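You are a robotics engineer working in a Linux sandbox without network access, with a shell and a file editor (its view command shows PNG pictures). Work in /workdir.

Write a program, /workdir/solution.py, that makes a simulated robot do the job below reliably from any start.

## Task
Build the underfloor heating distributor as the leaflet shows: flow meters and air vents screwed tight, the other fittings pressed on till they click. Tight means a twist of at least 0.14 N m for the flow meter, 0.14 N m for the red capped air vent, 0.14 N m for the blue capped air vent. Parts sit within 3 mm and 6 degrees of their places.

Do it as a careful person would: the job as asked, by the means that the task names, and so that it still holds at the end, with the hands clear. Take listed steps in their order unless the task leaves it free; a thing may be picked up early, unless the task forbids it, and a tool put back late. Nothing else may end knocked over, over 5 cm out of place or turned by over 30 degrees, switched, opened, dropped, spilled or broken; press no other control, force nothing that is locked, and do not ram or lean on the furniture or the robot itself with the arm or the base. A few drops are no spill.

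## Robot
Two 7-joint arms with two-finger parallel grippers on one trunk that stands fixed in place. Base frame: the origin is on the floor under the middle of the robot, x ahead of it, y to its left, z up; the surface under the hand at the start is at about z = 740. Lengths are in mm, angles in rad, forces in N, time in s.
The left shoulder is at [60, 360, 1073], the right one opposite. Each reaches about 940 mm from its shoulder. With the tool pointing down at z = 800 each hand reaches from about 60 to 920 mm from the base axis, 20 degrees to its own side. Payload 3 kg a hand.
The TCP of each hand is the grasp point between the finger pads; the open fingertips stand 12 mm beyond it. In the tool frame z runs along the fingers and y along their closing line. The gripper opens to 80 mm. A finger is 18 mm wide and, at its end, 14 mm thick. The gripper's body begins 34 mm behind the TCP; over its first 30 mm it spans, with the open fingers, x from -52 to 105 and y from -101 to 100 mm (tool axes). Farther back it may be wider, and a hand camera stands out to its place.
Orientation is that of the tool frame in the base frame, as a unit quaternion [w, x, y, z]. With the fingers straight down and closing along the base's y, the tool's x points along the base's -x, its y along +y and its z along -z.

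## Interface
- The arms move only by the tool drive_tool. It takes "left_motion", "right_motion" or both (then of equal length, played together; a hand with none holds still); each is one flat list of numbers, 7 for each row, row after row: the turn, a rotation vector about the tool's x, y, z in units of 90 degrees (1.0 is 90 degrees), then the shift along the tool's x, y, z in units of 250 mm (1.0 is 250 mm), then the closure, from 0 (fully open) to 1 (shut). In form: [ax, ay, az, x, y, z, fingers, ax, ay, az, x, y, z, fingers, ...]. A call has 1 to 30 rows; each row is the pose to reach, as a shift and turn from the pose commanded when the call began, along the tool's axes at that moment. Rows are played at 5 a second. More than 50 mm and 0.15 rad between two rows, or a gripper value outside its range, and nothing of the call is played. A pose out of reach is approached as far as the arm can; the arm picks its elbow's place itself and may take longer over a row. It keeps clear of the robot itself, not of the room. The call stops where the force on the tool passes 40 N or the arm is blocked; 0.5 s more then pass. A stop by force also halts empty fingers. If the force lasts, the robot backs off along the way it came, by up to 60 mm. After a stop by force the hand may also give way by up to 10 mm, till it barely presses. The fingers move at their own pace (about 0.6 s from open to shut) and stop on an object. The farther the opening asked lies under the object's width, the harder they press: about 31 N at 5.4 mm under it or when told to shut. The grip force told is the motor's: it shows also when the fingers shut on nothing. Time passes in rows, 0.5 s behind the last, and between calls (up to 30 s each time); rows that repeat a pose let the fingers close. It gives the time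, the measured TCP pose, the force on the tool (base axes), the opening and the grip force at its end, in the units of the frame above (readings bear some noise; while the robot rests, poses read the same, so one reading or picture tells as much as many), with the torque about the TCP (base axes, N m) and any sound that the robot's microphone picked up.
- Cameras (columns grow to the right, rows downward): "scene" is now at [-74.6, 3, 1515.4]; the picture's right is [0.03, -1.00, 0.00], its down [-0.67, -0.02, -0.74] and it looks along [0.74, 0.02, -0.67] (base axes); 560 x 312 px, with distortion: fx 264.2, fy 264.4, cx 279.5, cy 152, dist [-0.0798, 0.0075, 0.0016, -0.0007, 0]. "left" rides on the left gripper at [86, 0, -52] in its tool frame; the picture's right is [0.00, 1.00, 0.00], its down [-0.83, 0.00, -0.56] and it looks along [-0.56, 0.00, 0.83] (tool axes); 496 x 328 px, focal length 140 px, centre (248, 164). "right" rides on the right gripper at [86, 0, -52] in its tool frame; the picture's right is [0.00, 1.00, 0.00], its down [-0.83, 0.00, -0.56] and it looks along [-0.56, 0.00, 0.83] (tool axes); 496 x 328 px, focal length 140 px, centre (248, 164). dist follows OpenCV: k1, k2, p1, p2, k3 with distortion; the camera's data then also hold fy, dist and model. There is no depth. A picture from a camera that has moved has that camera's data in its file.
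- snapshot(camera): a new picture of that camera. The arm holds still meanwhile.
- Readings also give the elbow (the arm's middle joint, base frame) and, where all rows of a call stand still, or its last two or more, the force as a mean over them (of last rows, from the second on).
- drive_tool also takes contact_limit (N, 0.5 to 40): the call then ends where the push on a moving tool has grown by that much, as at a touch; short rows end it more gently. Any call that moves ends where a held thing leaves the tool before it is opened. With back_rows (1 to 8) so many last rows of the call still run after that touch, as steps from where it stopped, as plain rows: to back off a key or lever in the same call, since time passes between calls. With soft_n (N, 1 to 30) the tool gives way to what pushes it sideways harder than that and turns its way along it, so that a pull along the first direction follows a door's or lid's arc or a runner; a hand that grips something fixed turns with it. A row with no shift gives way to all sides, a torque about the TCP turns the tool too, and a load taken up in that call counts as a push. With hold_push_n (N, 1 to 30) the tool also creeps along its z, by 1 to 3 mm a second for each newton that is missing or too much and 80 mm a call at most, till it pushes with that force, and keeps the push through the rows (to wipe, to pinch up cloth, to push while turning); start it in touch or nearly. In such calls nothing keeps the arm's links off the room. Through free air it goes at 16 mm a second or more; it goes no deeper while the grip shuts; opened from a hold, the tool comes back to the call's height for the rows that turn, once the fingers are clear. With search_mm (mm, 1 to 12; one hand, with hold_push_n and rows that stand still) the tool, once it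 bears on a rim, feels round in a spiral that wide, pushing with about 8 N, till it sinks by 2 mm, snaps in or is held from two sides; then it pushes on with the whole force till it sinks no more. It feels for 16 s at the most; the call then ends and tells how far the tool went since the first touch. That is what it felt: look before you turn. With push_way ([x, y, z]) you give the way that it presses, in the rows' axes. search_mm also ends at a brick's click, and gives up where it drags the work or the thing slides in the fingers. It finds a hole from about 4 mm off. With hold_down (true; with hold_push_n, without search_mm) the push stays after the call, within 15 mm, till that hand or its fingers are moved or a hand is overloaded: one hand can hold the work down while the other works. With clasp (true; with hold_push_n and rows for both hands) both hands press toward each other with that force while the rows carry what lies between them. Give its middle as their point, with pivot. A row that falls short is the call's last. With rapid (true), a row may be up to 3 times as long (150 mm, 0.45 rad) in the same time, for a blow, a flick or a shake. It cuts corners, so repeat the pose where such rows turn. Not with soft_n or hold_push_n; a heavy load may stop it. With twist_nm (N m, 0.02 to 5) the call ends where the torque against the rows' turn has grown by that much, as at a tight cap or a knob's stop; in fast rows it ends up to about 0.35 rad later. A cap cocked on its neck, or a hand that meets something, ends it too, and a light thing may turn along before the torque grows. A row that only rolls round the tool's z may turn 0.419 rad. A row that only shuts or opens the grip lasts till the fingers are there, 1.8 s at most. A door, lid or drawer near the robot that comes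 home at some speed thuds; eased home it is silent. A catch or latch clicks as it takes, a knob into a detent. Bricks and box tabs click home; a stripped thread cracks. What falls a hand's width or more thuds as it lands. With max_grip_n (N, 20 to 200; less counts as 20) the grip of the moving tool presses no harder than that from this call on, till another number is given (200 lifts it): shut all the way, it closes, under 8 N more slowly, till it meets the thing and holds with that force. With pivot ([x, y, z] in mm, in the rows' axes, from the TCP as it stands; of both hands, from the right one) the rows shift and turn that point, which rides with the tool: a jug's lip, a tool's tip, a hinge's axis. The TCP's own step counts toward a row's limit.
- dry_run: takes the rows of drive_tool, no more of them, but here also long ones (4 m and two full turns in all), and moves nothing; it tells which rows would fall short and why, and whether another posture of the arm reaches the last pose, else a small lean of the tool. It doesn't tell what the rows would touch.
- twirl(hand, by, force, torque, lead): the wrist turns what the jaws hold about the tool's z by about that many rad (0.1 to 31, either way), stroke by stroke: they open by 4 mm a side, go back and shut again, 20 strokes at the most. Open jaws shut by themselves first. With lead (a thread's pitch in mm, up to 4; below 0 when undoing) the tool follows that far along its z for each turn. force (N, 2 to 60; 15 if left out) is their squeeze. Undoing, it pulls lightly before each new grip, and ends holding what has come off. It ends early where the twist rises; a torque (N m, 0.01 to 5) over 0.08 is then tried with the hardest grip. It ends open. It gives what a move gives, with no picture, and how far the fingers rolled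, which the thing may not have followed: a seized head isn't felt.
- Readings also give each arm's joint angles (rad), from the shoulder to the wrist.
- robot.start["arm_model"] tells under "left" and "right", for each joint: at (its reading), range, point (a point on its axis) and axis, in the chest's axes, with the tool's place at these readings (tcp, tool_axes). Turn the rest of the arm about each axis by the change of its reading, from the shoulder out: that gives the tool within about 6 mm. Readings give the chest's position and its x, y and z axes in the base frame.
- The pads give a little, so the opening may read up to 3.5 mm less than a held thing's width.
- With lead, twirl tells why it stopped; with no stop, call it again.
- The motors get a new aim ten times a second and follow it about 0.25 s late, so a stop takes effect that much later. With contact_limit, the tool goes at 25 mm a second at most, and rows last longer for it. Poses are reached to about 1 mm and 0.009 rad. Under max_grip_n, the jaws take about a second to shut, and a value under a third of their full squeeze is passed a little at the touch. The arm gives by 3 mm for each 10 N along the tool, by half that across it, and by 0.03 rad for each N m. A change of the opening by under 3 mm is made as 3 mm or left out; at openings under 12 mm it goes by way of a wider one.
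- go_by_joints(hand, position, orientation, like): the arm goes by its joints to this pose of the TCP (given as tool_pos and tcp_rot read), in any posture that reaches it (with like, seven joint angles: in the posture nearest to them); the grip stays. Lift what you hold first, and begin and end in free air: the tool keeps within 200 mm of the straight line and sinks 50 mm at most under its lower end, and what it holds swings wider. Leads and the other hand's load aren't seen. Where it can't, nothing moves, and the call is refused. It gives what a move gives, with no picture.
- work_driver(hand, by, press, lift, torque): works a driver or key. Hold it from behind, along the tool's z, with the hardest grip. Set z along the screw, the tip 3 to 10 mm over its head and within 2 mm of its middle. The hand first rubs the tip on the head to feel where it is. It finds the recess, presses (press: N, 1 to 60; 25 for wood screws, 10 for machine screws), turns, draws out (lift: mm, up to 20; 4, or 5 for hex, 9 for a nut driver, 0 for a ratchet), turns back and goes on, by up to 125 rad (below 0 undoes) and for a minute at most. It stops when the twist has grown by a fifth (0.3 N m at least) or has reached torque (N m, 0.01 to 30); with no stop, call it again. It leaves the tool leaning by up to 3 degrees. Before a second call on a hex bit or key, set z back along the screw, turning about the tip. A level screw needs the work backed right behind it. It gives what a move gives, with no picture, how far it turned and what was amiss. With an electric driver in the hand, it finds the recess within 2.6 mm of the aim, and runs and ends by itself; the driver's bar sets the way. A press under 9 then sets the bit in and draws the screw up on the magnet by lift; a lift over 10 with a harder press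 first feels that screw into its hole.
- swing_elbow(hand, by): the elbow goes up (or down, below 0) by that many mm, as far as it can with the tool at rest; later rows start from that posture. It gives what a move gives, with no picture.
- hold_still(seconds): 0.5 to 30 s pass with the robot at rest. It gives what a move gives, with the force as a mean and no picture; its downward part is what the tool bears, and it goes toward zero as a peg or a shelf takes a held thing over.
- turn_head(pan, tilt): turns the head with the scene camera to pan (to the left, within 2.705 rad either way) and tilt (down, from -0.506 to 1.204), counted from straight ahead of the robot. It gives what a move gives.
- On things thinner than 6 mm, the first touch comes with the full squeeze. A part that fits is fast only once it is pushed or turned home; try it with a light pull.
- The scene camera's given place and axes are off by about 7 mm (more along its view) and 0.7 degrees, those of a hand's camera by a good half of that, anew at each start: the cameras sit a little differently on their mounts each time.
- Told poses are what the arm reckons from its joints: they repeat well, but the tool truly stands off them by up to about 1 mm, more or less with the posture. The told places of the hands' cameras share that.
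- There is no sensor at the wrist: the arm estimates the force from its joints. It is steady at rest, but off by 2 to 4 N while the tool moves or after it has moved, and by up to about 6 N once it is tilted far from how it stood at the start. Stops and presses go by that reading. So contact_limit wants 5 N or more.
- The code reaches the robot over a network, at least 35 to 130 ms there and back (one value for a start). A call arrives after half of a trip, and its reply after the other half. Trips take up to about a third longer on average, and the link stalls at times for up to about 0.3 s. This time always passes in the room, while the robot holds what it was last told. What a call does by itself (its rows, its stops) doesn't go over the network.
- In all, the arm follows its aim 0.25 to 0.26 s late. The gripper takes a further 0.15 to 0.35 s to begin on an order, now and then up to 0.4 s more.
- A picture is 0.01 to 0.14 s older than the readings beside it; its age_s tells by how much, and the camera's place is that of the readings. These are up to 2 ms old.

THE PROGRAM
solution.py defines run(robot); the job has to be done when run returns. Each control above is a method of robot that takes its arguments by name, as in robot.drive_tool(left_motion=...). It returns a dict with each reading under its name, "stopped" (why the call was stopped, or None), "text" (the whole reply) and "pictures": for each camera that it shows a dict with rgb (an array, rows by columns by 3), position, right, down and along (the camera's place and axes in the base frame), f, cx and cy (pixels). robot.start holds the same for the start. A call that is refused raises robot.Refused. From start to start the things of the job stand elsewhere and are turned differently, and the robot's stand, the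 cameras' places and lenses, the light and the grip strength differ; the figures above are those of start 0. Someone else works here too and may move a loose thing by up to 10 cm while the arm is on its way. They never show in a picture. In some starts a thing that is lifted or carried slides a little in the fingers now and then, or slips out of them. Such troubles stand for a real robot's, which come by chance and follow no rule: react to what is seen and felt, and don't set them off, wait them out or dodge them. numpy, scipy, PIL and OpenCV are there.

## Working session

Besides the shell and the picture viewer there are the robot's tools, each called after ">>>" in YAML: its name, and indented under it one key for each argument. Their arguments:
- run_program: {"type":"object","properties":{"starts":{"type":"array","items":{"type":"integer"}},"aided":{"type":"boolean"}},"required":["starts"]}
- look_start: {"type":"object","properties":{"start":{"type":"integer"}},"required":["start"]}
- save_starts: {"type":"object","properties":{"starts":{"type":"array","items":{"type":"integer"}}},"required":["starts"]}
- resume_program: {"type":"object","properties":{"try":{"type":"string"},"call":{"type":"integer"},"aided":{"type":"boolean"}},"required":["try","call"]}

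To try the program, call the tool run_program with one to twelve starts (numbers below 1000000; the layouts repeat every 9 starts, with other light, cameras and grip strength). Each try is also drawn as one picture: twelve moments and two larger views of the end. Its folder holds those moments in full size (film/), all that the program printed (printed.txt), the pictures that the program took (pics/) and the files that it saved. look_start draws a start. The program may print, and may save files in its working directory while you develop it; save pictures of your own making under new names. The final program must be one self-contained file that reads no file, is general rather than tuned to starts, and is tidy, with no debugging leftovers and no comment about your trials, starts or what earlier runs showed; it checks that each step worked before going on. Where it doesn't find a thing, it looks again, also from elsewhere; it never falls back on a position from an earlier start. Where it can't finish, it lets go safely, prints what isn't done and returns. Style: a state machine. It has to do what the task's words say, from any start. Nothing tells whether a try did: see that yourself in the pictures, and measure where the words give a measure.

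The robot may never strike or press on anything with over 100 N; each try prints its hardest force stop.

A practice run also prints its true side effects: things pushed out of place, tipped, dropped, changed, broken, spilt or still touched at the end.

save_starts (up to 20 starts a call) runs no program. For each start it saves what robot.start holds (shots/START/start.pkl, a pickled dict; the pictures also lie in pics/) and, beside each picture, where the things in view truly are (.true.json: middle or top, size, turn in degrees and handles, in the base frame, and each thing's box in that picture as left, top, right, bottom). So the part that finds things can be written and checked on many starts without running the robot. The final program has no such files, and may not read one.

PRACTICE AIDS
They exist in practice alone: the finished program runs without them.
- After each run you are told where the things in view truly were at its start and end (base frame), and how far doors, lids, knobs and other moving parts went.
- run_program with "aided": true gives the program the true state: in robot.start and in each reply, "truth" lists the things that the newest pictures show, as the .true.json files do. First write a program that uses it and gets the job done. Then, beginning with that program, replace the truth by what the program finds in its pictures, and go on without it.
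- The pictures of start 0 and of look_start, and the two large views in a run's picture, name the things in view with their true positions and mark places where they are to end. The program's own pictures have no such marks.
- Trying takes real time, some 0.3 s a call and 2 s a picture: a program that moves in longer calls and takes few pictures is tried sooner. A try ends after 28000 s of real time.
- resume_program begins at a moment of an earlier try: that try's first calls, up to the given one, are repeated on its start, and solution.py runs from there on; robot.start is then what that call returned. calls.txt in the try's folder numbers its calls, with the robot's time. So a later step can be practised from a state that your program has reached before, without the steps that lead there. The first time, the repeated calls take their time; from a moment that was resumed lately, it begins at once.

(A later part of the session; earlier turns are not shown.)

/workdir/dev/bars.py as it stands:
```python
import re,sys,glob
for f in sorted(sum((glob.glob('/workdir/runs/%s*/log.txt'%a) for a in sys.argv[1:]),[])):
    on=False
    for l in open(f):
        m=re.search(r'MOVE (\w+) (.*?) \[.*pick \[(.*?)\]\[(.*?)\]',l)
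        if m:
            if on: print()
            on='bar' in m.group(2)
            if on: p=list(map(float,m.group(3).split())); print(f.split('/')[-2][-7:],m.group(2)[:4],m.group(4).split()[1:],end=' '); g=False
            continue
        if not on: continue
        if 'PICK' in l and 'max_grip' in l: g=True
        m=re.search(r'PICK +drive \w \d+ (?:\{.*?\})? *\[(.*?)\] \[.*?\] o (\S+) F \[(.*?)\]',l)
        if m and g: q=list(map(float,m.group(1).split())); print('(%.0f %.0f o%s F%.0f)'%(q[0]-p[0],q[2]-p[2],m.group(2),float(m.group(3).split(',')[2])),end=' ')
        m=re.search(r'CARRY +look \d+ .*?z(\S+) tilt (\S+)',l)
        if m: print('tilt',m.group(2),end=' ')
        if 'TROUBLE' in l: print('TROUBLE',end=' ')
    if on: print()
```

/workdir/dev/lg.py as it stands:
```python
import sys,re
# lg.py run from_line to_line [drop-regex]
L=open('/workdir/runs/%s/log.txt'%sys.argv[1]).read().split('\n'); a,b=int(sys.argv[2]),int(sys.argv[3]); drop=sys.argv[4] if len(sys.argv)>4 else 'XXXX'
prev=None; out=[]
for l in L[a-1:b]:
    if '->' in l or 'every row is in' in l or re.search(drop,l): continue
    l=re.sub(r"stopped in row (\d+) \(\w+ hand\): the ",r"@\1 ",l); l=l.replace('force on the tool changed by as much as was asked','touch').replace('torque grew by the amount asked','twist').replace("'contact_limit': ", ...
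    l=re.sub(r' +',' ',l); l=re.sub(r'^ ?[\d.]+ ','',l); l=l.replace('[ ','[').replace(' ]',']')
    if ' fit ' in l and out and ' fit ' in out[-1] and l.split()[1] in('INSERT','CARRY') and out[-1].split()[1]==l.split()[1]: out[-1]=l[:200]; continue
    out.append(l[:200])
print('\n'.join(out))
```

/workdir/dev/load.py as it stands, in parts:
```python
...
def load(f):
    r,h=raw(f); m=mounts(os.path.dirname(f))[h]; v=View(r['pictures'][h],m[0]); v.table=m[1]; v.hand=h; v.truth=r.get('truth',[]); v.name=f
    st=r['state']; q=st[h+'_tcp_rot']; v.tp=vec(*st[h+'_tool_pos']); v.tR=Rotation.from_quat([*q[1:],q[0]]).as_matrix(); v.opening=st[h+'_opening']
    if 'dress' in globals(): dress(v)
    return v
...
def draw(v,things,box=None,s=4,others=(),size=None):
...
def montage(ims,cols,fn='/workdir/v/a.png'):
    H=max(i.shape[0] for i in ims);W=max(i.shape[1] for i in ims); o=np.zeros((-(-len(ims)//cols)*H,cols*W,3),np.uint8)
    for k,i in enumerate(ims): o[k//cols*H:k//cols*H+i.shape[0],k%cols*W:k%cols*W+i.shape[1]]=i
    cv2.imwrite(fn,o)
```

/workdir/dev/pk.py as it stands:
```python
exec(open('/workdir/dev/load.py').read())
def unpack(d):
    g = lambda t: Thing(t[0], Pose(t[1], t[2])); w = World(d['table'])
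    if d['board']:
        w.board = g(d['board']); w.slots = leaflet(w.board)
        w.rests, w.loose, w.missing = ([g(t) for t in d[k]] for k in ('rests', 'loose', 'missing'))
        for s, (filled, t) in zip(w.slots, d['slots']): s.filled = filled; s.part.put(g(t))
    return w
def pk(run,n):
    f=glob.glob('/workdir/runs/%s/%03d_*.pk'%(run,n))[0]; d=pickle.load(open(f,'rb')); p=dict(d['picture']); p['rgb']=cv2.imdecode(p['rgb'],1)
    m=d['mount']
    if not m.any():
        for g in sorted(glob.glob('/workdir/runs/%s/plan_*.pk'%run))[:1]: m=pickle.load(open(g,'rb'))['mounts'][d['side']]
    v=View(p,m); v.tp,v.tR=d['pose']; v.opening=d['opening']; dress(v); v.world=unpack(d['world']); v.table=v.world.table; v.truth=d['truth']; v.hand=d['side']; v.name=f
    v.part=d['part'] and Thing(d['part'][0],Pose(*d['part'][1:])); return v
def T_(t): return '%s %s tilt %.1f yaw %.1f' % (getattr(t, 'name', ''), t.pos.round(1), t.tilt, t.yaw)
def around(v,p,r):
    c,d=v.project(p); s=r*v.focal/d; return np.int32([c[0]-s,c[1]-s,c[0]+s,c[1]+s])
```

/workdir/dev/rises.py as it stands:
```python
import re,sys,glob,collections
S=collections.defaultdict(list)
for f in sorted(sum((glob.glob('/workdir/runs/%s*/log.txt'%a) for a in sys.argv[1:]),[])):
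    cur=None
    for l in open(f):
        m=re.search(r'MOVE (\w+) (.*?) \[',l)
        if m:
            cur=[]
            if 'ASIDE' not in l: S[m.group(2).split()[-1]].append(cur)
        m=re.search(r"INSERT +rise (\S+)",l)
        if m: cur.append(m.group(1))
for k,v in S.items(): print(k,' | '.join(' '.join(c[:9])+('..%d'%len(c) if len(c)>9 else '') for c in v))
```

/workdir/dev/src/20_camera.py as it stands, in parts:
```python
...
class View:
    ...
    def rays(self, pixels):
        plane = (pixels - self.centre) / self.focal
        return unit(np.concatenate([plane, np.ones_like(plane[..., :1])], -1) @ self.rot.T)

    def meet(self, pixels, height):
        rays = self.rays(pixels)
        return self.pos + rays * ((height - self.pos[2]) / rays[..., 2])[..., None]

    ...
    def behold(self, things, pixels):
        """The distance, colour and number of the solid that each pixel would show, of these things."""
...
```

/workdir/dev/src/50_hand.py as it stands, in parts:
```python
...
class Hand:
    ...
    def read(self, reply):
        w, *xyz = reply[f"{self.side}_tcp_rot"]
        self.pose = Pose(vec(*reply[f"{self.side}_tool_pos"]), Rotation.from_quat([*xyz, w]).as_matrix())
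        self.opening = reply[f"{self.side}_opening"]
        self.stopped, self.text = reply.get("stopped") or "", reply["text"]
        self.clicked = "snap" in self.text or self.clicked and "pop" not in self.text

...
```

```bash
cd /workdir/dev; python3 rises.py 028; python3 bars.py 028; for s in 23 27; do n=$(grep -n "TROUBLE" ../runs/028_start$s/log.txt | tail -1 | cut -d: -f1); python3 lg.py 028_start$s $((n-8)) $((n+60)) | cut -c1-200; echo; done
```

```text
bar -0.2 | 18.8 -0.2 | 29.4 2.1 | 31.7 -0.1 | -1.0 | 0.8 | -0.4 | -0.1 | -0.2 |  | -0.3 | -0.1 | 0.3 | -0.7 | -0.3 | 27.9 24.3 20.4 17.3 24.3 20.8 22.7 22.3 15.5..16 | 27.8 29.1 26.9 9.8 29.4 27.0 30.0 1.4
clamp 2.1 | 1.9 | 2.0 | 2.1 | 1.9 |  | 2.2 | 1.9 | 1.7 | 2.0 | 1.8 | 2.1 | 3.9 | 1.9 | 7.6 8.6 6.6 2.1 | 1.9 | 2.2 | 2.0 | 2.1 | 1.9 | 1.9 | 2.1 | 1.6 | 2.0 | 2.0 | 2.0 | 3.1 | 2.0 | 2.1
meter 5.5 | 6.0 | 5.5 | 5.7 | 5.9 | 5.4 | 5.5 | 5.4 | 5.2 | 7.1 | 5.6 | 5.7 | 5.7 | 6.0 | 5.8 | 6.2 | 5.5 | 5.6 | 5.9 | 5.8 | 5.9
actuator 1.5 | 1.5 | 1.6 | 1.8 | 1.6 | 1.6 | 1.8 | 1.5 | 2.1 | 1.3 | 1.5 | 1.7 | 1.8 | 7.5 8.9 9.3 1.2 | 1.2 | 1.4 | 1.3 | 1.5 | 1.5 | 1.5 | 1.6
vent 4.7 | 10.4 10.3 10.4 10.4 6.1 | 8.0 9.2 9.1 9.1 4.9 | 5.3 | 7.1 8.2 8.9 4.6 | 6.8 7.5 7.9 5.7 |  | 4.6 | 4.7 |  | 4.6 | 5.3 | 4.7 | 
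thermometer 5.7 | 6.0 | 5.8 |  | 6.3 | 6.5 | 6.0 | 6.3 | 5.9 | 5.7 | 5.7
wheel 1.2 | 1.3 | 1.1 | 1.3 | 5.9 | 1.5 | 1.5 | 1.5 | 1.7 |  |  | 1.3
start20 blue ['-14.1', '28.9'] (0 10 o35.5 F13) (1 8 o31.9 F8) (-2 8 o31.9 F3) tilt 1 
start20 red  ['-19.3', '-29.8'] (1 2 o42.8 F1) (0 1 o31.9 F1) (-3 3 o31.9 F-4) tilt 2 
start21 blue ['-17.6', '38.1'] (-1 2 o44.3 F2) (-1 3 o43.6 F5) (0 4 o40.6 F7) (0 4 o32.0 F5) (-3 4 o32.2 F4) tilt 4 
start21 red  ['-14.3', '-26.9'] (1 7 o37.8 F9) (3 6 o32.0 F9) (-1 7 o32.0 F4) tilt 1 
start22 blue ['-14.1', '28.9'] (1 11 o35.6 F12) (2 13 o31.9 F15) (0 13 o31.9 F12) tilt 2 
start22 red  ['-19.3', '-29.8'] (1 10 o32.1 F13) (1 9 o32.1 F13) (-2 9 o32.1 F8) tilt 1 
start23 blue ['-14.1', '28.9'] (-1 9 o36.4 F13) (1 13 o32.5 F17) (-1 13 o32.0 F13) tilt 1 
start23 red  ['-19.3', '-29.8'] (-1 2 o42.8 F3) (-1 1 o32.6 F2) (-5 2 o32.0 F-4) tilt 2 
start24 blue ['-14.1', '28.9'] (-0 1 o42.8 F2) (0 4 o31.9 F5) (-3 4 o31.9 F2) tilt 1 
start24 red  ['-19.3', '-29.8'] (1 10 o36.1 F8) (2 9 o31.9 F8) (-1 9 o31.9 F4) TROUBLE 
start25 blue ['-14.1', '28.9'] (-0 1 o42.9 F4) (-1 1 o31.9 F4) (-4 1 o31.9 F-1) tilt 1 
start25 red  ['-19.3', '-29.8'] (0 1 o42.9 F1) (-0 -0 o31.9 F2) (-3 4 o31.9 F4) tilt 7 
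start26 blue ['-14.1', '28.9'] (-1 2 o42.5 F2) (1 7 o31.8 F9) (-3 7 o31.8 F5) tilt 1 
start26 red  ['-19.3', '-29.8'] (0 2 o42.2 F3) (-0 1 o31.8 F4) (-4 3 o31.8 F-2) tilt 2 
start27 blue ['-14.1', '28.9'] (1 1 o42.9 F2) (2 8 o31.9 F10) (-1 8 o31.9 F6) tilt 1 
start27 red  ['-19.3', '-29.8'] (1 10 o36.0 F10) (1 8 o31.9 F8) (-2 8 o31.9 F6) tilt 1 TROUBLE 
start27 red  ['-18.5', '-34.'] (0 1 o43.8 F-1) (0 2 o31.9 F2) (-3 3 o31.9 F-5) tilt 1 
c412 PICK drive r 7 {cl8.0} [701.8 -275.6 774.1] [42.7 -0. -0.4] o 42.3 F [-1.9, 0.3, 2.0] Tz 0.13 
c413 PICK look 97 blue capped ai [702.0, -276.0] z740.0 tilt 0 yaw -104.0
c413 PICK fit blue vent [701.7 -275.7 740.] tilt 0.0 yaw 102.9 moved [-0.1 0.2 0.] n 88 share 0.89 1
c413 PICK fit blue vent [701.8 -275.8 740.] tilt 0.0 yaw 102.9 moved [-0. 0.1 0.] n 169 share 0.88 2
c414 PICK drive r 2 {g200} [701.8 -275.6 774.2] [42.7 -0. -0.4] o 28.1 F [-1.6, 0.4, 2.0] Tz 0.14 
c414 PICK hold [0.2 0. 34.2] planned [0. 0. 34.5]
c415 CARRY drive r 9 [707.3 -205.9 858.8] [43.8 -0.1 -0.2] o 0.0 F [-2.3, -1.0, 1.9] Tz 0.12 ['@6 held thing left the tool']
c415 CARRY TROUBLE
c416 RECOVER drive r 2 [707.4 -206.2 858.7] [43.8 -0.1 -0.2] o 42.2 F [-2.3, -1.2, 1.9] Tz 0.13 
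c417 RECOVER drive r 4 [707.4 -206.2 858.7] [43.8 -0.1 -0.2] o 42.2 F [-2.3, -1.1, 1.8] Tz 0.13 
c418 FIND drive r 7 [688. -315.9 910.4] [55. 5.1 -0.2] o 80.1 F [-1.5, 0.1, 1.1] Tz 0.03 
c419 FIND look 98 blue capped ai [672.0, -213.0] z734.0 tilt 90 yaw -127.0
c420 FIND drive r 12 [635.9 -206.2 910.4] [0.2 4.6 -0.1] o 80.1 F [-1.3, -0.5, 1.2] Tz -0.01 
c421 FIND look 99 blue capped ai [672.0, -213.0] z734.0 tilt 90 yaw -127.0
c422 FIND drive r 10 [677.5 -96.3 910.3] [-45. -0. 0.4] o 80.1 F [-1.6, 0.2, 1.2] Tz -0.04 
c423 FIND look 100 blue capped ai [672.0, -213.0] z734.0 tilt 90 yaw -127.0
c423 FIND fit blue thermometer [638.8 -330.8 740.] tilt 0.0 yaw -42.9 moved [0.3 0.2 0.] n 90 share 0.77 1
c423 FIND fit blue vent [856.6 38.4 740.] tilt 0.0 yaw 154.6 moved [0.7 1.9 0.] n 3 share 1.00 1
c423 FIND fit blue vent [692.5 -226.7 754.1] tilt 89.5 yaw 53.9 moved [-0.1 1.9 -6.6] n 275 share 0.85 3
c424 PLAN MOVE right blue thermometer [638.8 -330.8 740.] tilt 0.0 yaw -42.9 pick [638.8 -330.8 758.5][2.1 -0. 0.] place [582.4 -325. 758.5][0. -0. 0.] ASIDE score 9.9 joints [0.424, 0.548, -0.023, 1.
c425 PICK drive r 14 [638.7 -331.3 824.5] [2.2 0.1 -0.1] o 46.9 F [-3.4, -0.3, 1.6] Tz 0.18 
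c426 PICK look 101 blue dial ther [639.0, -331.0] z740.0 tilt 0 yaw -110.0
c426 PICK fit blue thermometer [638.7 -330.7 740.] tilt 0.0 yaw -42.9 moved [-0.1 0.1 0.] n 90 share 0.79 1
c427 PICK drive r 8 {cl8.0} [638.6 -330.1 758.2] [2.2 -0. -0.1] o 46.9 F [-1.9, -0.2, 2.7] Tz 0.15 
c428 PICK look 102 blue dial ther [639.0, -331.0] z740.0 tilt 0 yaw -110.0
c428 PICK fit blue thermometer [639. -330.6 740.] tilt 0.0 yaw -42.9 moved [0.3 0.1 0.] n 90 share 0.72 1
c428 PICK fit blue thermometer [638.9 -330.6 740.] tilt 0.0 yaw -42.9 moved [0.2 0.1 0.] n 180 share 0.77 2
c429 PICK drive r 2 {g200} [638.6 -330.1 758.3] [2.2 -0. -0.1] o 32.6 F [-2.0, -0.2, 2.6] Tz 0.15 
c429 PICK hold [-0.3 -0. 18.3] planned [0. 0. 18.5]
c430 CARRY drive r 6 [582.5 -325.1 768.7] [-0.5 -0.1 -0.1] o 32.6 F [-1.3, -0.2, 0.6] Tz 0.0 
c431 LAY drive r 8 {cl8.0} [582.4 -325. 758.4] [0.1 -0.1 -0.1] o 32.6 F [-2.8, -0.8, 4.8] Tz 0.05 
c432 LAY drive r 2 [582.2 -324.2 756.6] [0.1 -0.1 0.3] o 47.6 F [-2.6, -0.7, 1.2] Tz 0.02 
c433 LAY drive r 5 [581.8 -324.6 824.5] [0.1 -0.1 0.3] o 47.6 F [-1.8, 0.1, 0.7] Tz 0.07 
c434 LAY look 103 blue dial ther [582.0, -325.0] z740.0 tilt 0 yaw -112.0
c434 LAY fit blue thermometer [582.4 -324.8 740.] tilt 0.0 yaw -44.9 moved [-0.2 0.2 0.] n 90 share 0.77 1
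c435 PLAN drive r 10 [449.7 -479.4 949.9] [0.2 -0.1 -0.1] o 79.6 F [-1.2, 0.5, 1.8] Tz 0.07 


c534 PICK drive r 7 {cl8.0} [580.8 126.7 774.4] [30.2 5.1 -0.1] o 42.9 F [-1.2, 2.1, 0.0] Tz 0.33 
c535 PICK look 112 red capped air [582.0, 127.0] z740.0 tilt 0 yaw -63.0
c535 PICK fit red vent [581.1 126.8 739.7] tilt 0.0 yaw -30.0 moved [-0.4 -0.3 0.] n 88 share 0.83 1
c535 PICK fit red vent [581.3 127. 739.7] tilt 0.0 yaw -30.0 moved [-0.2 -0.2 0.] n 172 share 0.88 2
c536 PICK drive r 2 {g200} [580.9 126.6 774.4] [29.8 5.1 -0.1] o 27.8 F [-0.3, 1.3, -0.2] Tz 0.22 
c536 PICK hold [2.6 -0. 34.6] planned [2.7 0. 34.4]
c537 CARRY drive r 18 [678.3 6.6 913.2] [29.8 5.1 0.1] o 0.0 F [-0.2, 0.7, 0.4] Tz 0.18 ['@10 held thing left the tool']
c537 CARRY TROUBLE
c538 RECOVER drive r 2 [678.3 6.5 912.9] [29.8 5.1 -0.1] o 42.9 F [-0.3, 0.6, 0.5] Tz 0.24 
c539 RECOVER drive r 4 [678.3 6.4 913.] [29.8 5.1 -0.1] o 42.9 F [-0.3, 0.5, 0.6] Tz 0.26 
c540 FIND drive r 17 [449.4 -480.4 949.2] [-0.1 -0.2 0.2] o 80.0 F [-0.8, 1.7, 0.0] Tz 0.22 
c541 FIND drive l 15 [658.1 128.7 909.6] [-55. 4.9 0.1] o 80.0 F [0.9, -1.5, -0.6] Tz -0.01 
c542 FIND look 113
c543 FIND drive l 12 [609. 20.2 909.5] [-0.2 4.9 0.] o 80.0 F [0.3, -0.6, -0.4] Tz -0.07 
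c544 FIND look 114
c545 FIND drive l 10 [648.5 30.9 910.1] [45.3 -0.1 0.] o 80.0 F [0.9, -1.9, 0.4] Tz 0.02 
c546 FIND look 115
c546 FIND fit red vent [586.9 -83.4 753.3] tilt 88.1 yaw 165.0 moved [1.8 1.4 2.2] n 271 share 0.82 3
c547 PLAN drive l 16 [451.2 481.1 948.8] [-0.2 0.2 0.1] o 80.0 F [0.1, -3.0, 0.6] Tz -0.12 
```

```bash
cd /workdir/dev; cat > slips.py <<'E'
import re,sys,glob
for f in sorted(sum((glob.glob('/workdir/runs/%s*/log.txt'%a) for a in sys.argv[1:]),[])):
    L=open(f).read().split('\n'); name=None
    for i,l in enumerate(L):
        m=re.search(r'MOVE (\w+) (.*?) \[(.*?)\].*place \[(.*?)\].* (slot|ASIDE)',l)
        if m: name=m.group(2); a=[round(float(x)) for x in m.group(3).split()[:2]]; b=[round(float(x)) for x in m.group(4).split()]; kind=m.group(5)
        m=re.search(r'c(\d+) (CARRY|INSERT|LAY|PRESS|SCREW) +drive \w (\d+) .*?\[(.*?)\] \[(.*?)\] o (\S+)',l)
        if m and 'TROUBLE' in L[i+1] and ('left the tool' in l or float(m.group(6))<3):
            found=[re.sub(r' +',' ',x.split('fit')[1].split('moved')[0])+x.split('share')[1] for x in L[i:i+70] if 'FIND' in x and 'fit '+name in x]
            print(f.split('/')[-2],'c'+m.group(1),m.group(2),name,kind,a,'->',b,'ended',[round(float(x)) for x in m.group(4).split()],'|',found[-1:] )
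E
python3 slips.py 026 027 028; n=$(grep -n "TROUBLE" ../runs/028_start24/log.txt | tail -1 | cut -d: -f1); python3 lg.py 028_start24 $((n-8)) $((n+22)) | cut -c1-200
```

```text
026_start2 c60 CARRY actuator ASIDE [738, -197] -> [584, -54, 775] ended [691, -155, 861] | [' actuator [ 757. -208.4 761.4] tilt 93.0 yaw 84.9  0.78 3']
026_start4 c437 CARRY actuator slot [860, -364] -> [709, 24, 847] ended [827, -282, 810] | [' actuator [ 856.7 -332. 740.2] tilt 0.0 yaw 152.2  0.97 3']
027_start13 c775 CARRY blue thermometer slot [697, -322] -> [710, 102, 834] ended [699, -277, 802] | [' blue thermometer [ 582.8 -264.8 739.7] tilt 0.0 yaw 68.2  0.65 3']
028_start22 c49 CARRY blue vent ASIDE [752, -179] -> [583, -176, 770] ended [726, -179, 805] | [' blue vent [ 750.6 -178. 739.8] tilt 0.0 yaw 174.8  0.90 3']
028_start23 c415 CARRY blue vent slot [702, -276] -> [710, -155, 846] ended [707, -206, 859] | [' blue vent [ 692.5 -226.7 754.1] tilt 89.5 yaw 53.9  0.85 3']
028_start24 c107 CARRY red bar slot [929, 233] -> [806, 0, 828] ended [916, 244, 846] | [' red bar [992.6 237.6 777.3] tilt 139.9 yaw 166.3  0.66 3']
028_start26 c418 CARRY blue vent slot [694, -243] -> [710, -154, 846] ended [712, -159, 872] | [' blue vent [ 703.6 -201. 739.5] tilt 0.0 yaw -162.2  0.88 3']
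028_start26 c616 CARRY blue wheel slot [783, 384] -> [710, 148, 830] ended [747, 269, 794] | [' blue wheel [733.6 259.6 750.5] tilt 64.9 yaw -65.6  0.82 3']
028_start26 c635 CARRY blue wheel slot [749, 308] -> [710, 148, 830] ended [731, 234, 818] | [' blue wheel [733.6 259.6 750.5] tilt 64.9 yaw -65.6  0.82 3']
028_start27 c537 CARRY red vent slot [584, 127] -> [806, -154, 874] ended [678, 7, 913] | [' red vent [586.9 -83.4 753.3] tilt 88.1 yaw 165.0  0.82 3']
c103 PICK look 39 red banded man [930.0, 258.0] z748.0 tilt 0 yaw -90.0
c103 PICK fit red bar [929.2 233.3 766.3] tilt 0.0 yaw -0.1 moved [-0.1 0.4 0.] n 274 share 0.80 1
c104 PICK drive l 2 {g200} [926. 258.1 795.6] [85.4 -8.5 -28.6] o 36.1 F [-3.0, 0.4, 8.4] Tz 0.04 
c105 PICK drive l 6 [927.2 258.6 794.5] [78.7 -19.1 -30.2] o 31.9 F [0.6, -1.5, 8.4] Tz 0.17 
c106 PICK drive l 1 [924.1 259.7 794.6] [79.1 -19.3 -30.2] o 31.9 F [3.8, -0.7, 3.7] Tz 0.1 
c106 PICK hold [17.2 0. 33.3] planned [17.4 4.9 27.3]
c107 CARRY drive l 17 [915.5 244. 845.7] [80.1 -19.9 -27.8] o 0.0 F [-0.4, 0.6, -2.7] Tz -0.12 ['@5 held thing left the tool']
c107 CARRY TROUBLE
c108 RECOVER drive l 2 [915.5 244.3 845.6] [80.1 -19.9 -27.8] o 46.2 F [-0.4, 0.7, -2.7] Tz -0.12 
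c109 RECOVER drive l 4 [915.5 244.4 845.7] [80.1 -19.9 -27.8] o 46.2 F [-0.4, 0.8, -2.7] Tz -0.11 
c110 FIND drive l 26 [780. 348.5 910.5] [-54.9 5. 0.] o 80.0 F [0.1, 1.1, -1.1] Tz -0.21 
c111 FIND look 40
c112 FIND drive l 12 [729.3 239. 910.6] [0.1 5. -0.3] o 80.0 F [0.3, 0.2, -1.4] Tz -0.08 
c113 FIND look 41
c114 FIND drive l 10 [770. 128.9 908.9] [44.6 0.2 0.5] o 80.0 F [0.2, -0.6, -0.3] Tz -0.12 
c115 FIND look 42
c115 FIND fit red vent [637.6 107.2 740.3] tilt 0.0 yaw -23.1 moved [0.4 -0.1 0.] n 72 share 0.78 1
c115 FIND fit flow meter [767.1 218. 740.3] tilt 0.0 yaw 115.0 moved [1.2 0.5 0.] n 118 share 0.69 1
c115 FIND fit flow meter [834.1 343.5 740.3] tilt 0.0 yaw 156.9 moved [0.2 -0.3 0.] n 120 share 0.70 1
c115 FIND fit red bar [686.2 -104.1 766.3] tilt 0.0 yaw -5.6 moved [0.1 0.8 0.] n 97 share 0.07 3
c115 FIND fit red bar [992.6 237.6 777.3] tilt 139.9 yaw 166.3 moved [5.4 1. -0.2] n 363 share 0.66 3
c116 PLAN drive l 15 [448.4 478.7 948.4] [0.3 0.2 -0.] o 80.0 F [0.3, 0.8, -1.3] Tz -0.14 
```

```bash
cd /workdir/dev; grep -n "MOVE\|TROUBLE\|share 0.[0-3]\|FIND.*fit" ../runs/028_start28/log.txt | sed 's/  */ /g' | cut -c1-200 | head -40; ls ../runs/028_start28/*.pk | tail -30 | xargs -n1 basename | tr '\n' ' '; grep -n "TROUBLE" -B3 ../runs/028_start20/log.txt | head -8 | cut -c1-200
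```

```text
51: 101.1 c48 FIND fit blue bar [ 928.4 -290.5 765.9] tilt 0.0 yaw -0.0 moved [-0.7 0.1 0. ] n 352 share 0.77 1
52: 101.1 c48 FIND fit blue thermometer [ 663.2 -300.1 739.9] tilt 0.0 yaw -159.7 moved [-0.3 0.1 0. ] n 90 share 0.99 1
53: 101.1 c48 FIND fit blue vent [ 675.9 -242.8 739.9] tilt 0.0 yaw 113.6 moved [-0.1 -0.3 0. ] n 69 share 0.83 1
54: 101.1 c48 FIND fit clamp [ 597.2 -256.5 739.9] tilt 0.0 yaw 5.1 moved [-0. 0.2 0. ] n 62 share 0.42 1
55: 101.1 c48 FIND fit red thermometer [885.5 32.4 739.9] tilt 0.0 yaw 20.7 moved [0. 0. 0.] n 77 share 0.00 1
68: 122.0 c60 FIND fit blue bar [ 929.3 -290.5 765.9] tilt 0.0 yaw -0.1 moved [ 0.8 -0. 0. ] n 1876 share 0.73 5
69: 122.0 c60 FIND fit actuator [ 753.1 -201.6 739.9] tilt 0.0 yaw -97.1 moved [-0.3 0.4 0. ] n 99 share 0.33 1
70: 122.0 c60 FIND fit blue thermometer [ 663.2 -300.1 739.9] tilt 0.0 yaw -159.7 moved [ 0. -0. 0.] n 270 share 0.94 3
71: 122.0 c60 FIND fit blue vent [ 675.8 -242.5 739.9] tilt 0.0 yaw 113.6 moved [-0. 0.3 0. ] n 215 share 0.85 3
72: 122.0 c60 FIND fit clamp [ 597.2 -256.7 739.9] tilt 0.0 yaw 4.5 moved [-0.1 -0. 0. ] n 186 share 0.80 3
73: 122.0 c60 FIND fit clamp [ 391.9 -202.2 774.9] tilt 43.4 yaw 160.5 moved [-1.3 0.4 0.5] n 62 share 0.29 7
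87: 148.3 c73 FIND fit blue bar [ 929.2 -290.5 765.9] tilt 0.0 yaw -0.1 moved [-0. -0. 0.] n 1876 share 0.74 5
88: 148.3 c73 FIND fit red bar [929.1 235.1 765.9] tilt 0.0 yaw -0.1 moved [-0.4 0.2 0. ] n 1419 share 0.77 4
89: 148.3 c73 FIND fit actuator [ 753.1 -201.6 739.9] tilt 0.0 yaw -97.1 moved [-0.3 0.4 0. ] n 99 share 0.33 1
90: 148.3 c73 FIND fit blue thermometer [ 663.2 -300.1 739.9] tilt 0.0 yaw -159.7 moved [ 0. -0. 0.] n 270 share 0.94 3
91: 148.3 c73 FIND fit blue vent [ 675.9 -242.5 739.9] tilt 0.0 yaw 113.6 moved [0. 0. 0.] n 215 share 0.85 3
92: 148.3 c73 FIND fit flow meter [840.7 362.5 739.9] tilt 0.0 yaw 128.3 moved [-0. 0. 0.] n 122 share 0.73 1
93: 148.3 c73 FIND fit clamp [686.3 383.5 739.9] tilt 0.0 yaw 151.1 moved [-0.1 0.4 0. ] n 94 share 0.81 2
94: 148.3 c73 FIND fit clamp [ 597.2 -256.7 739.9] tilt 0.0 yaw 4.5 moved [-0. -0. 0.] n 186 share 0.78 3
95: 148.3 c73 FIND fit clamp [681. 321.9 739.9] tilt 0.0 yaw 152.3 moved [0.2 0.2 0. ] n 173 share 0.79 3
96: 148.3 c73 FIND fit red thermometer [ 941.4 -374.9 739.9] tilt 0.0 yaw -42.6 moved [-0.1 -0. 0. ] n 38 share 0.00 3
97: 148.3 c73 FIND fit clamp [ 381.8 -211.6 782.4] tilt 91.6 yaw 161.7 moved [-0.5 -1.2 0.2] n 62 share 0.27 7
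007_survey.pk 008_survey.pk 009_survey.pk 010_survey.pk 011_survey.pk 012_survey.pk 013_survey.pk 014_survey.pk 015_survey.pk 016_survey.pk 017_survey.pk 018_survey.pk 019_survey.pk 020_survey.pk 021_find.pk 022_find.pk 023_find.pk 024_find.pk 025_find.pk 026_find.pk 027_find.pk 028_find.pk 029_find.pk 030_find.pk 031_find.pk 032_find.pk 033_find.pk 034_find.pk 035_find.pk plan_0042.pk 40-   72.7 c40 SURVEY      look 19
41-   76.5 c41 SURVEY      drive r 15  [ 559.9 -219.7  859.5] [-60.   14.8   0.2] o 80.0 F [-1.2, 1.3, -0.9] Tz 0.08 
42-   76.5 c42 SURVEY      look 20
43:   76.5 c42 SURVEY   TROUBLE
```

```bash
cd /workdir/dev; cat > t24.py <<'E'
exec(open('pk.py').read())
run=sys.argv[1]; ns=list(map(int,sys.argv[2:]))
w=unpack(pickle.load(open(sorted(glob.glob('/workdir/runs/%s/plan_*.pk'%run))[0],'rb'))['world'])
print([m.name for m in w.missing]); print(*[T_(t) for t in w.loose],sep='\n')
montage([draw(pk(run,n),w.things,(0,0,496,290),1.5,others=w.things) for n in ns],2)
E
python3 t24.py 028_start28 1 3 11 13
```

```text
['clamp', 'red thermometer']
blue bar [ 929.1 -290.6  765.9] tilt 0.0 yaw -0.2
red bar [929.4 234.8 765.9] tilt 0.0 yaw -0.0
actuator [ 838.7 -314.2  739.9] tilt 0.0 yaw -154.8
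actuator [ 843.  -381.2  739.9] tilt 0.0 yaw -159.2
actuator [ 753.3 -201.9  739.9] tilt 0.0 yaw -97.1
red wheel [ 769.9 -441.8  739.9] tilt 0.0 yaw -152.7
blue wheel [854.6 435.  739.9] tilt 0.0 yaw -69.9
blue thermometer [ 663.5 -300.2  739.9] tilt 0.0 yaw -159.7
blue vent [ 676.  -242.5  739.9] tilt 0.0 yaw 113.6
red vent [840.8 179.1 739.9] tilt 0.0 yaw 9.6
flow meter [859.2 299.2 739.9] tilt 0.0 yaw 113.6
flow meter [840.7 362.4 739.9] tilt 0.0 yaw 128.3
flow meter [936.2 282.4 739.9] tilt 0.0 yaw 125.6
clamp [686.4 383.1 739.9] tilt 0.0 yaw 151.0
clamp [ 597.3 -256.7  739.9] tilt 0.0 yaw 4.2
clamp [680.8 321.7 739.9] tilt 0.0 yaw 152.2
```

View /workdir/v/a.png

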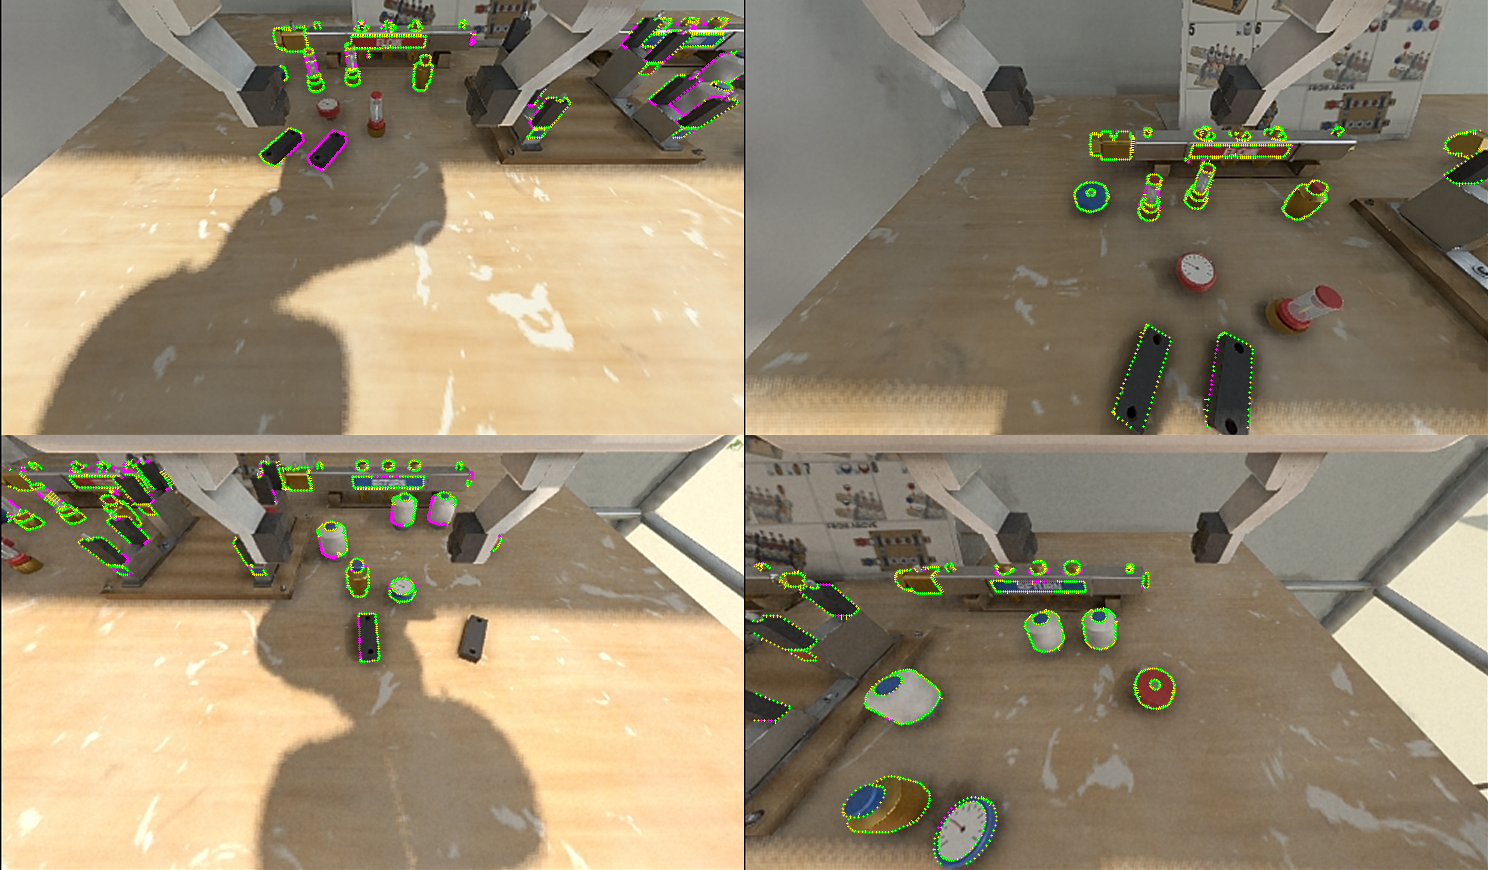

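```bash
cd /workdir/dev; df -h /workdir | tail -1; cat > t25.py <<'E'
exec(open('pk.py').read())
def classes(v):
    c=v.colours; pal=np.float32([[0,0,255],[255,0,0],[255,255,255],[0,200,0],[0,220,255]])
    im=np.einsum('khw,kc->hwc',c[:5],pal).clip(0,255).astype(np.uint8)
    return np.hstack([v.rgb[::-1,::-1,::-1],im[::-1,::-1]])[30:]
if __name__=='__main__':
    montage([cv2.resize(classes(pk(a.split(':')[0],int(a.split(':')[1]))),None,fx=.8,fy=.8,interpolation=cv2.INTER_AREA) for a in sys.argv[1:]],2)
E
python3 t25.py 028_start28:1 028_start28:3 028_start28:11 028_start28:17 028_start28:18 028_start28:19 028_start20:2 028_start20:5 028_start20:12 028_start20:15
```

```text
/dev/vda        252G  4.0G   78G   5% /
```

View /workdir/v/a.png

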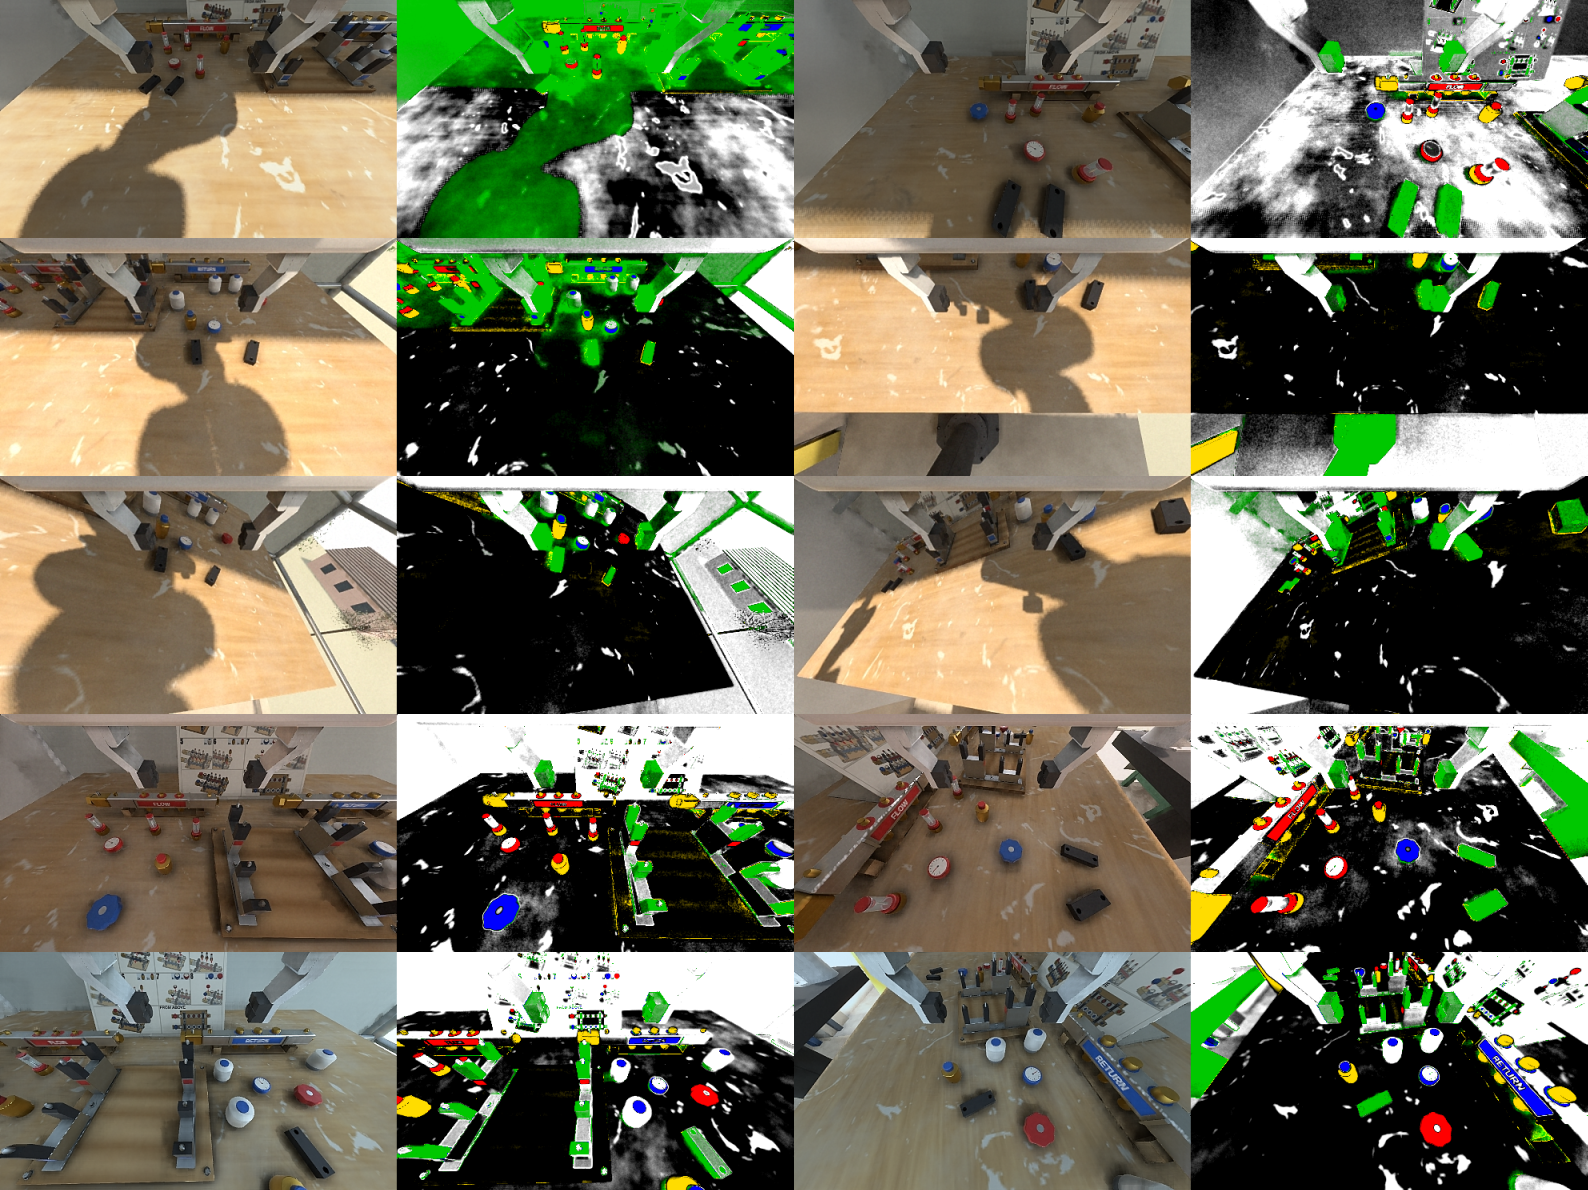

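```bash
cd /workdir/dev; cat > sets.py <<'E'
exec(open('/workdir/dev/pk.py').read())
import re
def survey_runs(): 
    return sorted([os.path.basename(d) for p in ('026','027','028','029','03?','04?') for d in glob.glob('/workdir/runs/%s_start*'%p) if os.path.exists(d+'/020_survey.pk') and glob.glob(d+'/plan_*')],key=lambda r:int(r.split('start')[1]))
def layout(run): return int(run.split('start')[1])%9
def first_world(run): return unpack(pickle.load(open(sorted(glob.glob('/workdir/runs/%s/plan_*.pk'%run))[0],'rb'))['world'])
REF={0:'028_start27',1:'027_start19',2:'028_start20',3:'028_start21',4:'028_start22',5:'028_start23',6:'028_start24',7:'028_start25',8:'028_start26'}
def ref_world(run): return first_world(REF[layout(run)])
def survey_views(run): return [pk(run,n) for n in range(1,21)]
E
cat > t26.py <<'E'
exec(open('sets.py').read())
rows=[]
gy,gx=np.mgrid[2:280:4,2:496:4]; px=np.c_[gx.ravel(),gy.ravel()].astype(float)
for run in survey_runs():
    w=ref_world(run)
    for k,v in enumerate(survey_views(run)):
        L=np.log(v.rgb+np.float32(4)); things=w.things+v.fingers
        col=[v.behold(things,px+d) for d in ((0,0),(2,2),(-2,-2),(2,-2),(-2,2))]
        same=np.all([c[2]==col[0][2] for c in col],0); depth,c,solid=col[0]
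        P=v.meet(px,w.table); table=same&(solid<0)&(v.rays(px)[:,2]<-0.2)&(P[:,0]>470)&(P[:,0]<990)&(abs(P[:,1])<560)
        vals=L[gy.ravel(),gx.ravel()]; r=dict(run=run,k=k,table=np.median(vals[table],0),dark=np.median(vals[table][vals[table][:,1]<np.percentile(vals[table][:,1],30)],0),body=np.median(L[302:,100:-100:4],(0,1)),all=np.median(L[:180:3,::3],(0,1)))
        fin=same&(solid>=100*len(w.things))&(solid%100==1); r['finger']=np.median(vals[fin],0)
        r['parts']=[]
        for n,t in enumerate(w.things):
            if np.linalg.norm(t.middle-v.pos)>400: continue
            for cc in range(5):
                m=same&(solid//100==n)&(c==cc)&(solid>=0)
                if m.sum()>=3:
                    near=table&(np.linalg.norm(P-t.pos,axis=1)<70)
                    r['parts'].append((t.name,cc,np.median(vals[m],0),np.median(vals[near],0) if near.sum()>5 else r['table']))
        rows.append(r)
    print(run,end=' ',flush=True)
pickle.dump(rows,open('colours.pk','wb'))
E
time python3 t26.py; cat > t27.py <<'E'
import pickle,numpy as np
np.set_printoptions(precision=2,suppress=True,linewidth=200)
rows=pickle.load(open('colours.pk','rb')); uv=lambda x:np.c_[x[:,0]-x[:,1],x[:,2]-x[:,1],x[:,1]]
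def pc(x): 
    x=x[np.isfinite(x).all(1)]; return ' '.join('%s%s'%(n,np.percentile(x[:,i],[1,10,50,90,99])) for i,n in enumerate('uvl'))
for ref in ('body','finger'):
    print('table -',ref,pc(uv(np.array([r['table']-r[ref] for r in rows]))))
for key,sel in (('actuator',2),('thermometer',2),('meter',2),('clamp',3),('board',3),('vent',4),('wheel',0),('wheel',1)):
    print(key,sel)
    for ref in ('body','finger','table','near'):
        x=np.array([p[2]-(p[3] if ref=='near' else r[ref]) for r in rows for p in r['parts'] if key in p[0] and p[1]==sel]); print('   %-7s'%ref,len(x),pc(uv(x)))
E
python3 t27.py
```

```text
026_start0 026_start1 026_start2 026_start3 026_start4 027_start11 027_start12 027_start13 027_start14 027_start15 027_start16 027_start17 027_start18 027_start19 028_start20 028_start21 028_start22 028_start23 028_start24 028_start25 028_start26 028_start27 028_start28 table - body u[0.01 0.08 0.12 0.15 0.18] v[-0.29 -0.24 -0.22 -0.16 -0.07] l[-0.65 -0.54 -0.4   0.03  0.32]
table - finger u[0.06 0.1  0.15 0.18 0.2 ] v[-0.29 -0.26 -0.21 -0.17 -0.12] l[-0.43 -0.35 -0.21  0.05  0.43]
actuator 2
   body    444 u[-0.13 -0.05 -0.01  0.02  0.06] v[-0.07 -0.03 -0.    0.04  0.1 ] l[-0.66 -0.35 -0.09  0.31  0.51]
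   finger  444 u[-0.09 -0.03  0.01  0.04  0.07] v[-0.07 -0.03  0.01  0.05  0.1 ] l[-0.38 -0.14  0.13  0.31  0.5 ]
   table   444 u[-0.17 -0.16 -0.14 -0.11 -0.08] v[0.15 0.18 0.21 0.24 0.26] l[-0.24  0.    0.28  0.4   0.46]
   near    444 u[-0.17 -0.16 -0.14 -0.11 -0.08] v[0.15 0.18 0.22 0.25 0.27] l[-0.11  0.14  0.44  0.59  0.69]
thermometer 2
   body    234 u[-0.14 -0.07 -0.03  0.    0.02] v[-0.04 -0.02  0.02  0.05  0.13] l[-0.24 -0.15  0.03  0.44  0.59]
   finger  234 u[-0.09 -0.05 -0.01  0.02  0.03] v[-0.05 -0.03  0.02  0.06  0.11] l[0.01 0.08 0.2  0.49 0.61]
   table   234 u[-0.18 -0.17 -0.16 -0.14 -0.12] v[0.2  0.21 0.23 0.25 0.27] l[0.21 0.34 0.43 0.51 0.59]
   near    234 u[-0.18 -0.17 -0.15 -0.14 -0.12] v[0.18 0.19 0.22 0.25 0.26] l[0.32 0.39 0.48 0.57 0.64]
meter 2
   body    511 u[-0.13 -0.06 -0.02  0.04  0.22] v[-0.04 -0.02  0.02  0.05  0.16] l[-0.65 -0.39 -0.11  0.17  0.58]
   finger  511 u[-0.09 -0.05  0.    0.07  0.24] v[-0.06 -0.03  0.01  0.06  0.1 ] l[-0.47 -0.25  0.03  0.3   0.57]
   table   511 u[-0.19 -0.17 -0.15 -0.08  0.08] v[0.18 0.21 0.23 0.25 0.27] l[-0.3  -0.01  0.27  0.48  0.58]
   near    511 u[-0.19 -0.17 -0.14 -0.07  0.09] v[0.15 0.18 0.21 0.24 0.26] l[-0.1   0.08  0.37  0.54  0.64]
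clamp 3
   body    679 u[-0.16 -0.08 -0.03  0.02  0.11] v[-0.09  0.    0.05  0.11  0.19] l[-1.99 -1.67 -1.41 -0.88 -0.53]
   finger  679 u[-0.11 -0.07 -0.01  0.05  0.13] v[-0.12 -0.    0.05  0.1   0.15] l[-1.83 -1.49 -1.22 -0.83 -0.51]
   table   679 u[-0.2  -0.19 -0.16 -0.11 -0.01] v[0.1  0.22 0.27 0.3  0.34] l[-1.78 -1.26 -1.   -0.77 -0.5 ]
   near    679 u[-0.21 -0.19 -0.16 -0.11 -0.01] v[0.11 0.22 0.27 0.31 0.34] l[-1.8  -1.2  -0.99 -0.82 -0.69]
board 3
   body    173 u[-0.08 -0.04  0.01  0.06  0.12] v[-0.12 -0.04  0.02  0.07  0.11] l[-1.88 -1.76 -1.56 -1.23 -0.74]
   finger  173 u[-0.05 -0.02  0.03  0.08  0.11] v[-0.12 -0.04  0.02  0.07  0.09] l[-1.67 -1.48 -1.34 -1.21 -0.77]
   table   173 u[-0.18 -0.15 -0.11 -0.07 -0.03] v[0.09 0.17 0.23 0.27 0.29] l[-1.58 -1.32 -1.17 -1.03 -0.54]
   near    173 u[-0.18 -0.15 -0.11 -0.07 -0.03] v[0.09 0.17 0.23 0.27 0.29] l[-1.58 -1.32 -1.17 -1.03 -0.54]
vent 4
   body    319 u[0.16 0.24 0.34 0.39 0.42] v[-1.29 -1.13 -0.99 -0.73 -0.56] l[-1.22 -1.1  -0.89 -0.45 -0.07]
   finger  319 u[0.18 0.28 0.36 0.42 0.45] v[-1.3  -1.14 -0.99 -0.73 -0.56] l[-1.01 -0.9  -0.71 -0.41 -0.09]
   table   319 u[0.08 0.12 0.22 0.26 0.3 ] v[-1.1  -0.94 -0.79 -0.53 -0.35] l[-0.83 -0.66 -0.52 -0.3   0.06]
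   near    319 u[0.08 0.13 0.22 0.26 0.29] v[-1.09 -0.92 -0.79 -0.53 -0.37] l[-0.61 -0.52 -0.42 -0.19  0.05]
wheel 0
   body    132 u[0.65 0.79 1.11 1.21 1.28] v[-0.13 -0.03  0.03  0.06  0.14] l[-1.89 -1.63 -1.37 -0.76 -0.61]
   finger  132 u[0.68 0.82 1.12 1.22 1.3 ] v[-0.13 -0.04  0.03  0.08  0.12] l[-1.6  -1.39 -1.15 -0.73 -0.55]
   table   132 u[0.54 0.68 0.98 1.07 1.14] v[0.08 0.2  0.24 0.27 0.29] l[-1.43 -1.14 -0.99 -0.59 -0.45]
   near    132 u[0.53 0.68 0.97 1.06 1.13] v[0.08 0.2  0.24 0.28 0.29] l[-1.39 -1.09 -0.93 -0.63 -0.51]
wheel 1
   body    125 u[-0.7  -0.63 -0.57 -0.51 -0.47] v[0.57 0.58 0.62 0.67 0.74] l[-1.12 -1.01 -0.87 -0.68 -0.53]
   finger  125 u[-0.67 -0.62 -0.55 -0.48 -0.44] v[0.55 0.57 0.62 0.66 0.71] l[-0.92 -0.83 -0.73 -0.63 -0.45]
   table   125 u[-0.81 -0.74 -0.69 -0.63 -0.59] v[0.78 0.81 0.83 0.87 0.93] l[-1.11 -0.57 -0.49 -0.41 -0.36]
   near    125 u[-0.79 -0.74 -0.68 -0.61 -0.58] v[0.75 0.77 0.82 0.86 0.91] l[-0.58 -0.5  -0.41 -0.33 -0.27]
real	0m42.392s
user	1m21.861s
sys	0m2.140s
```

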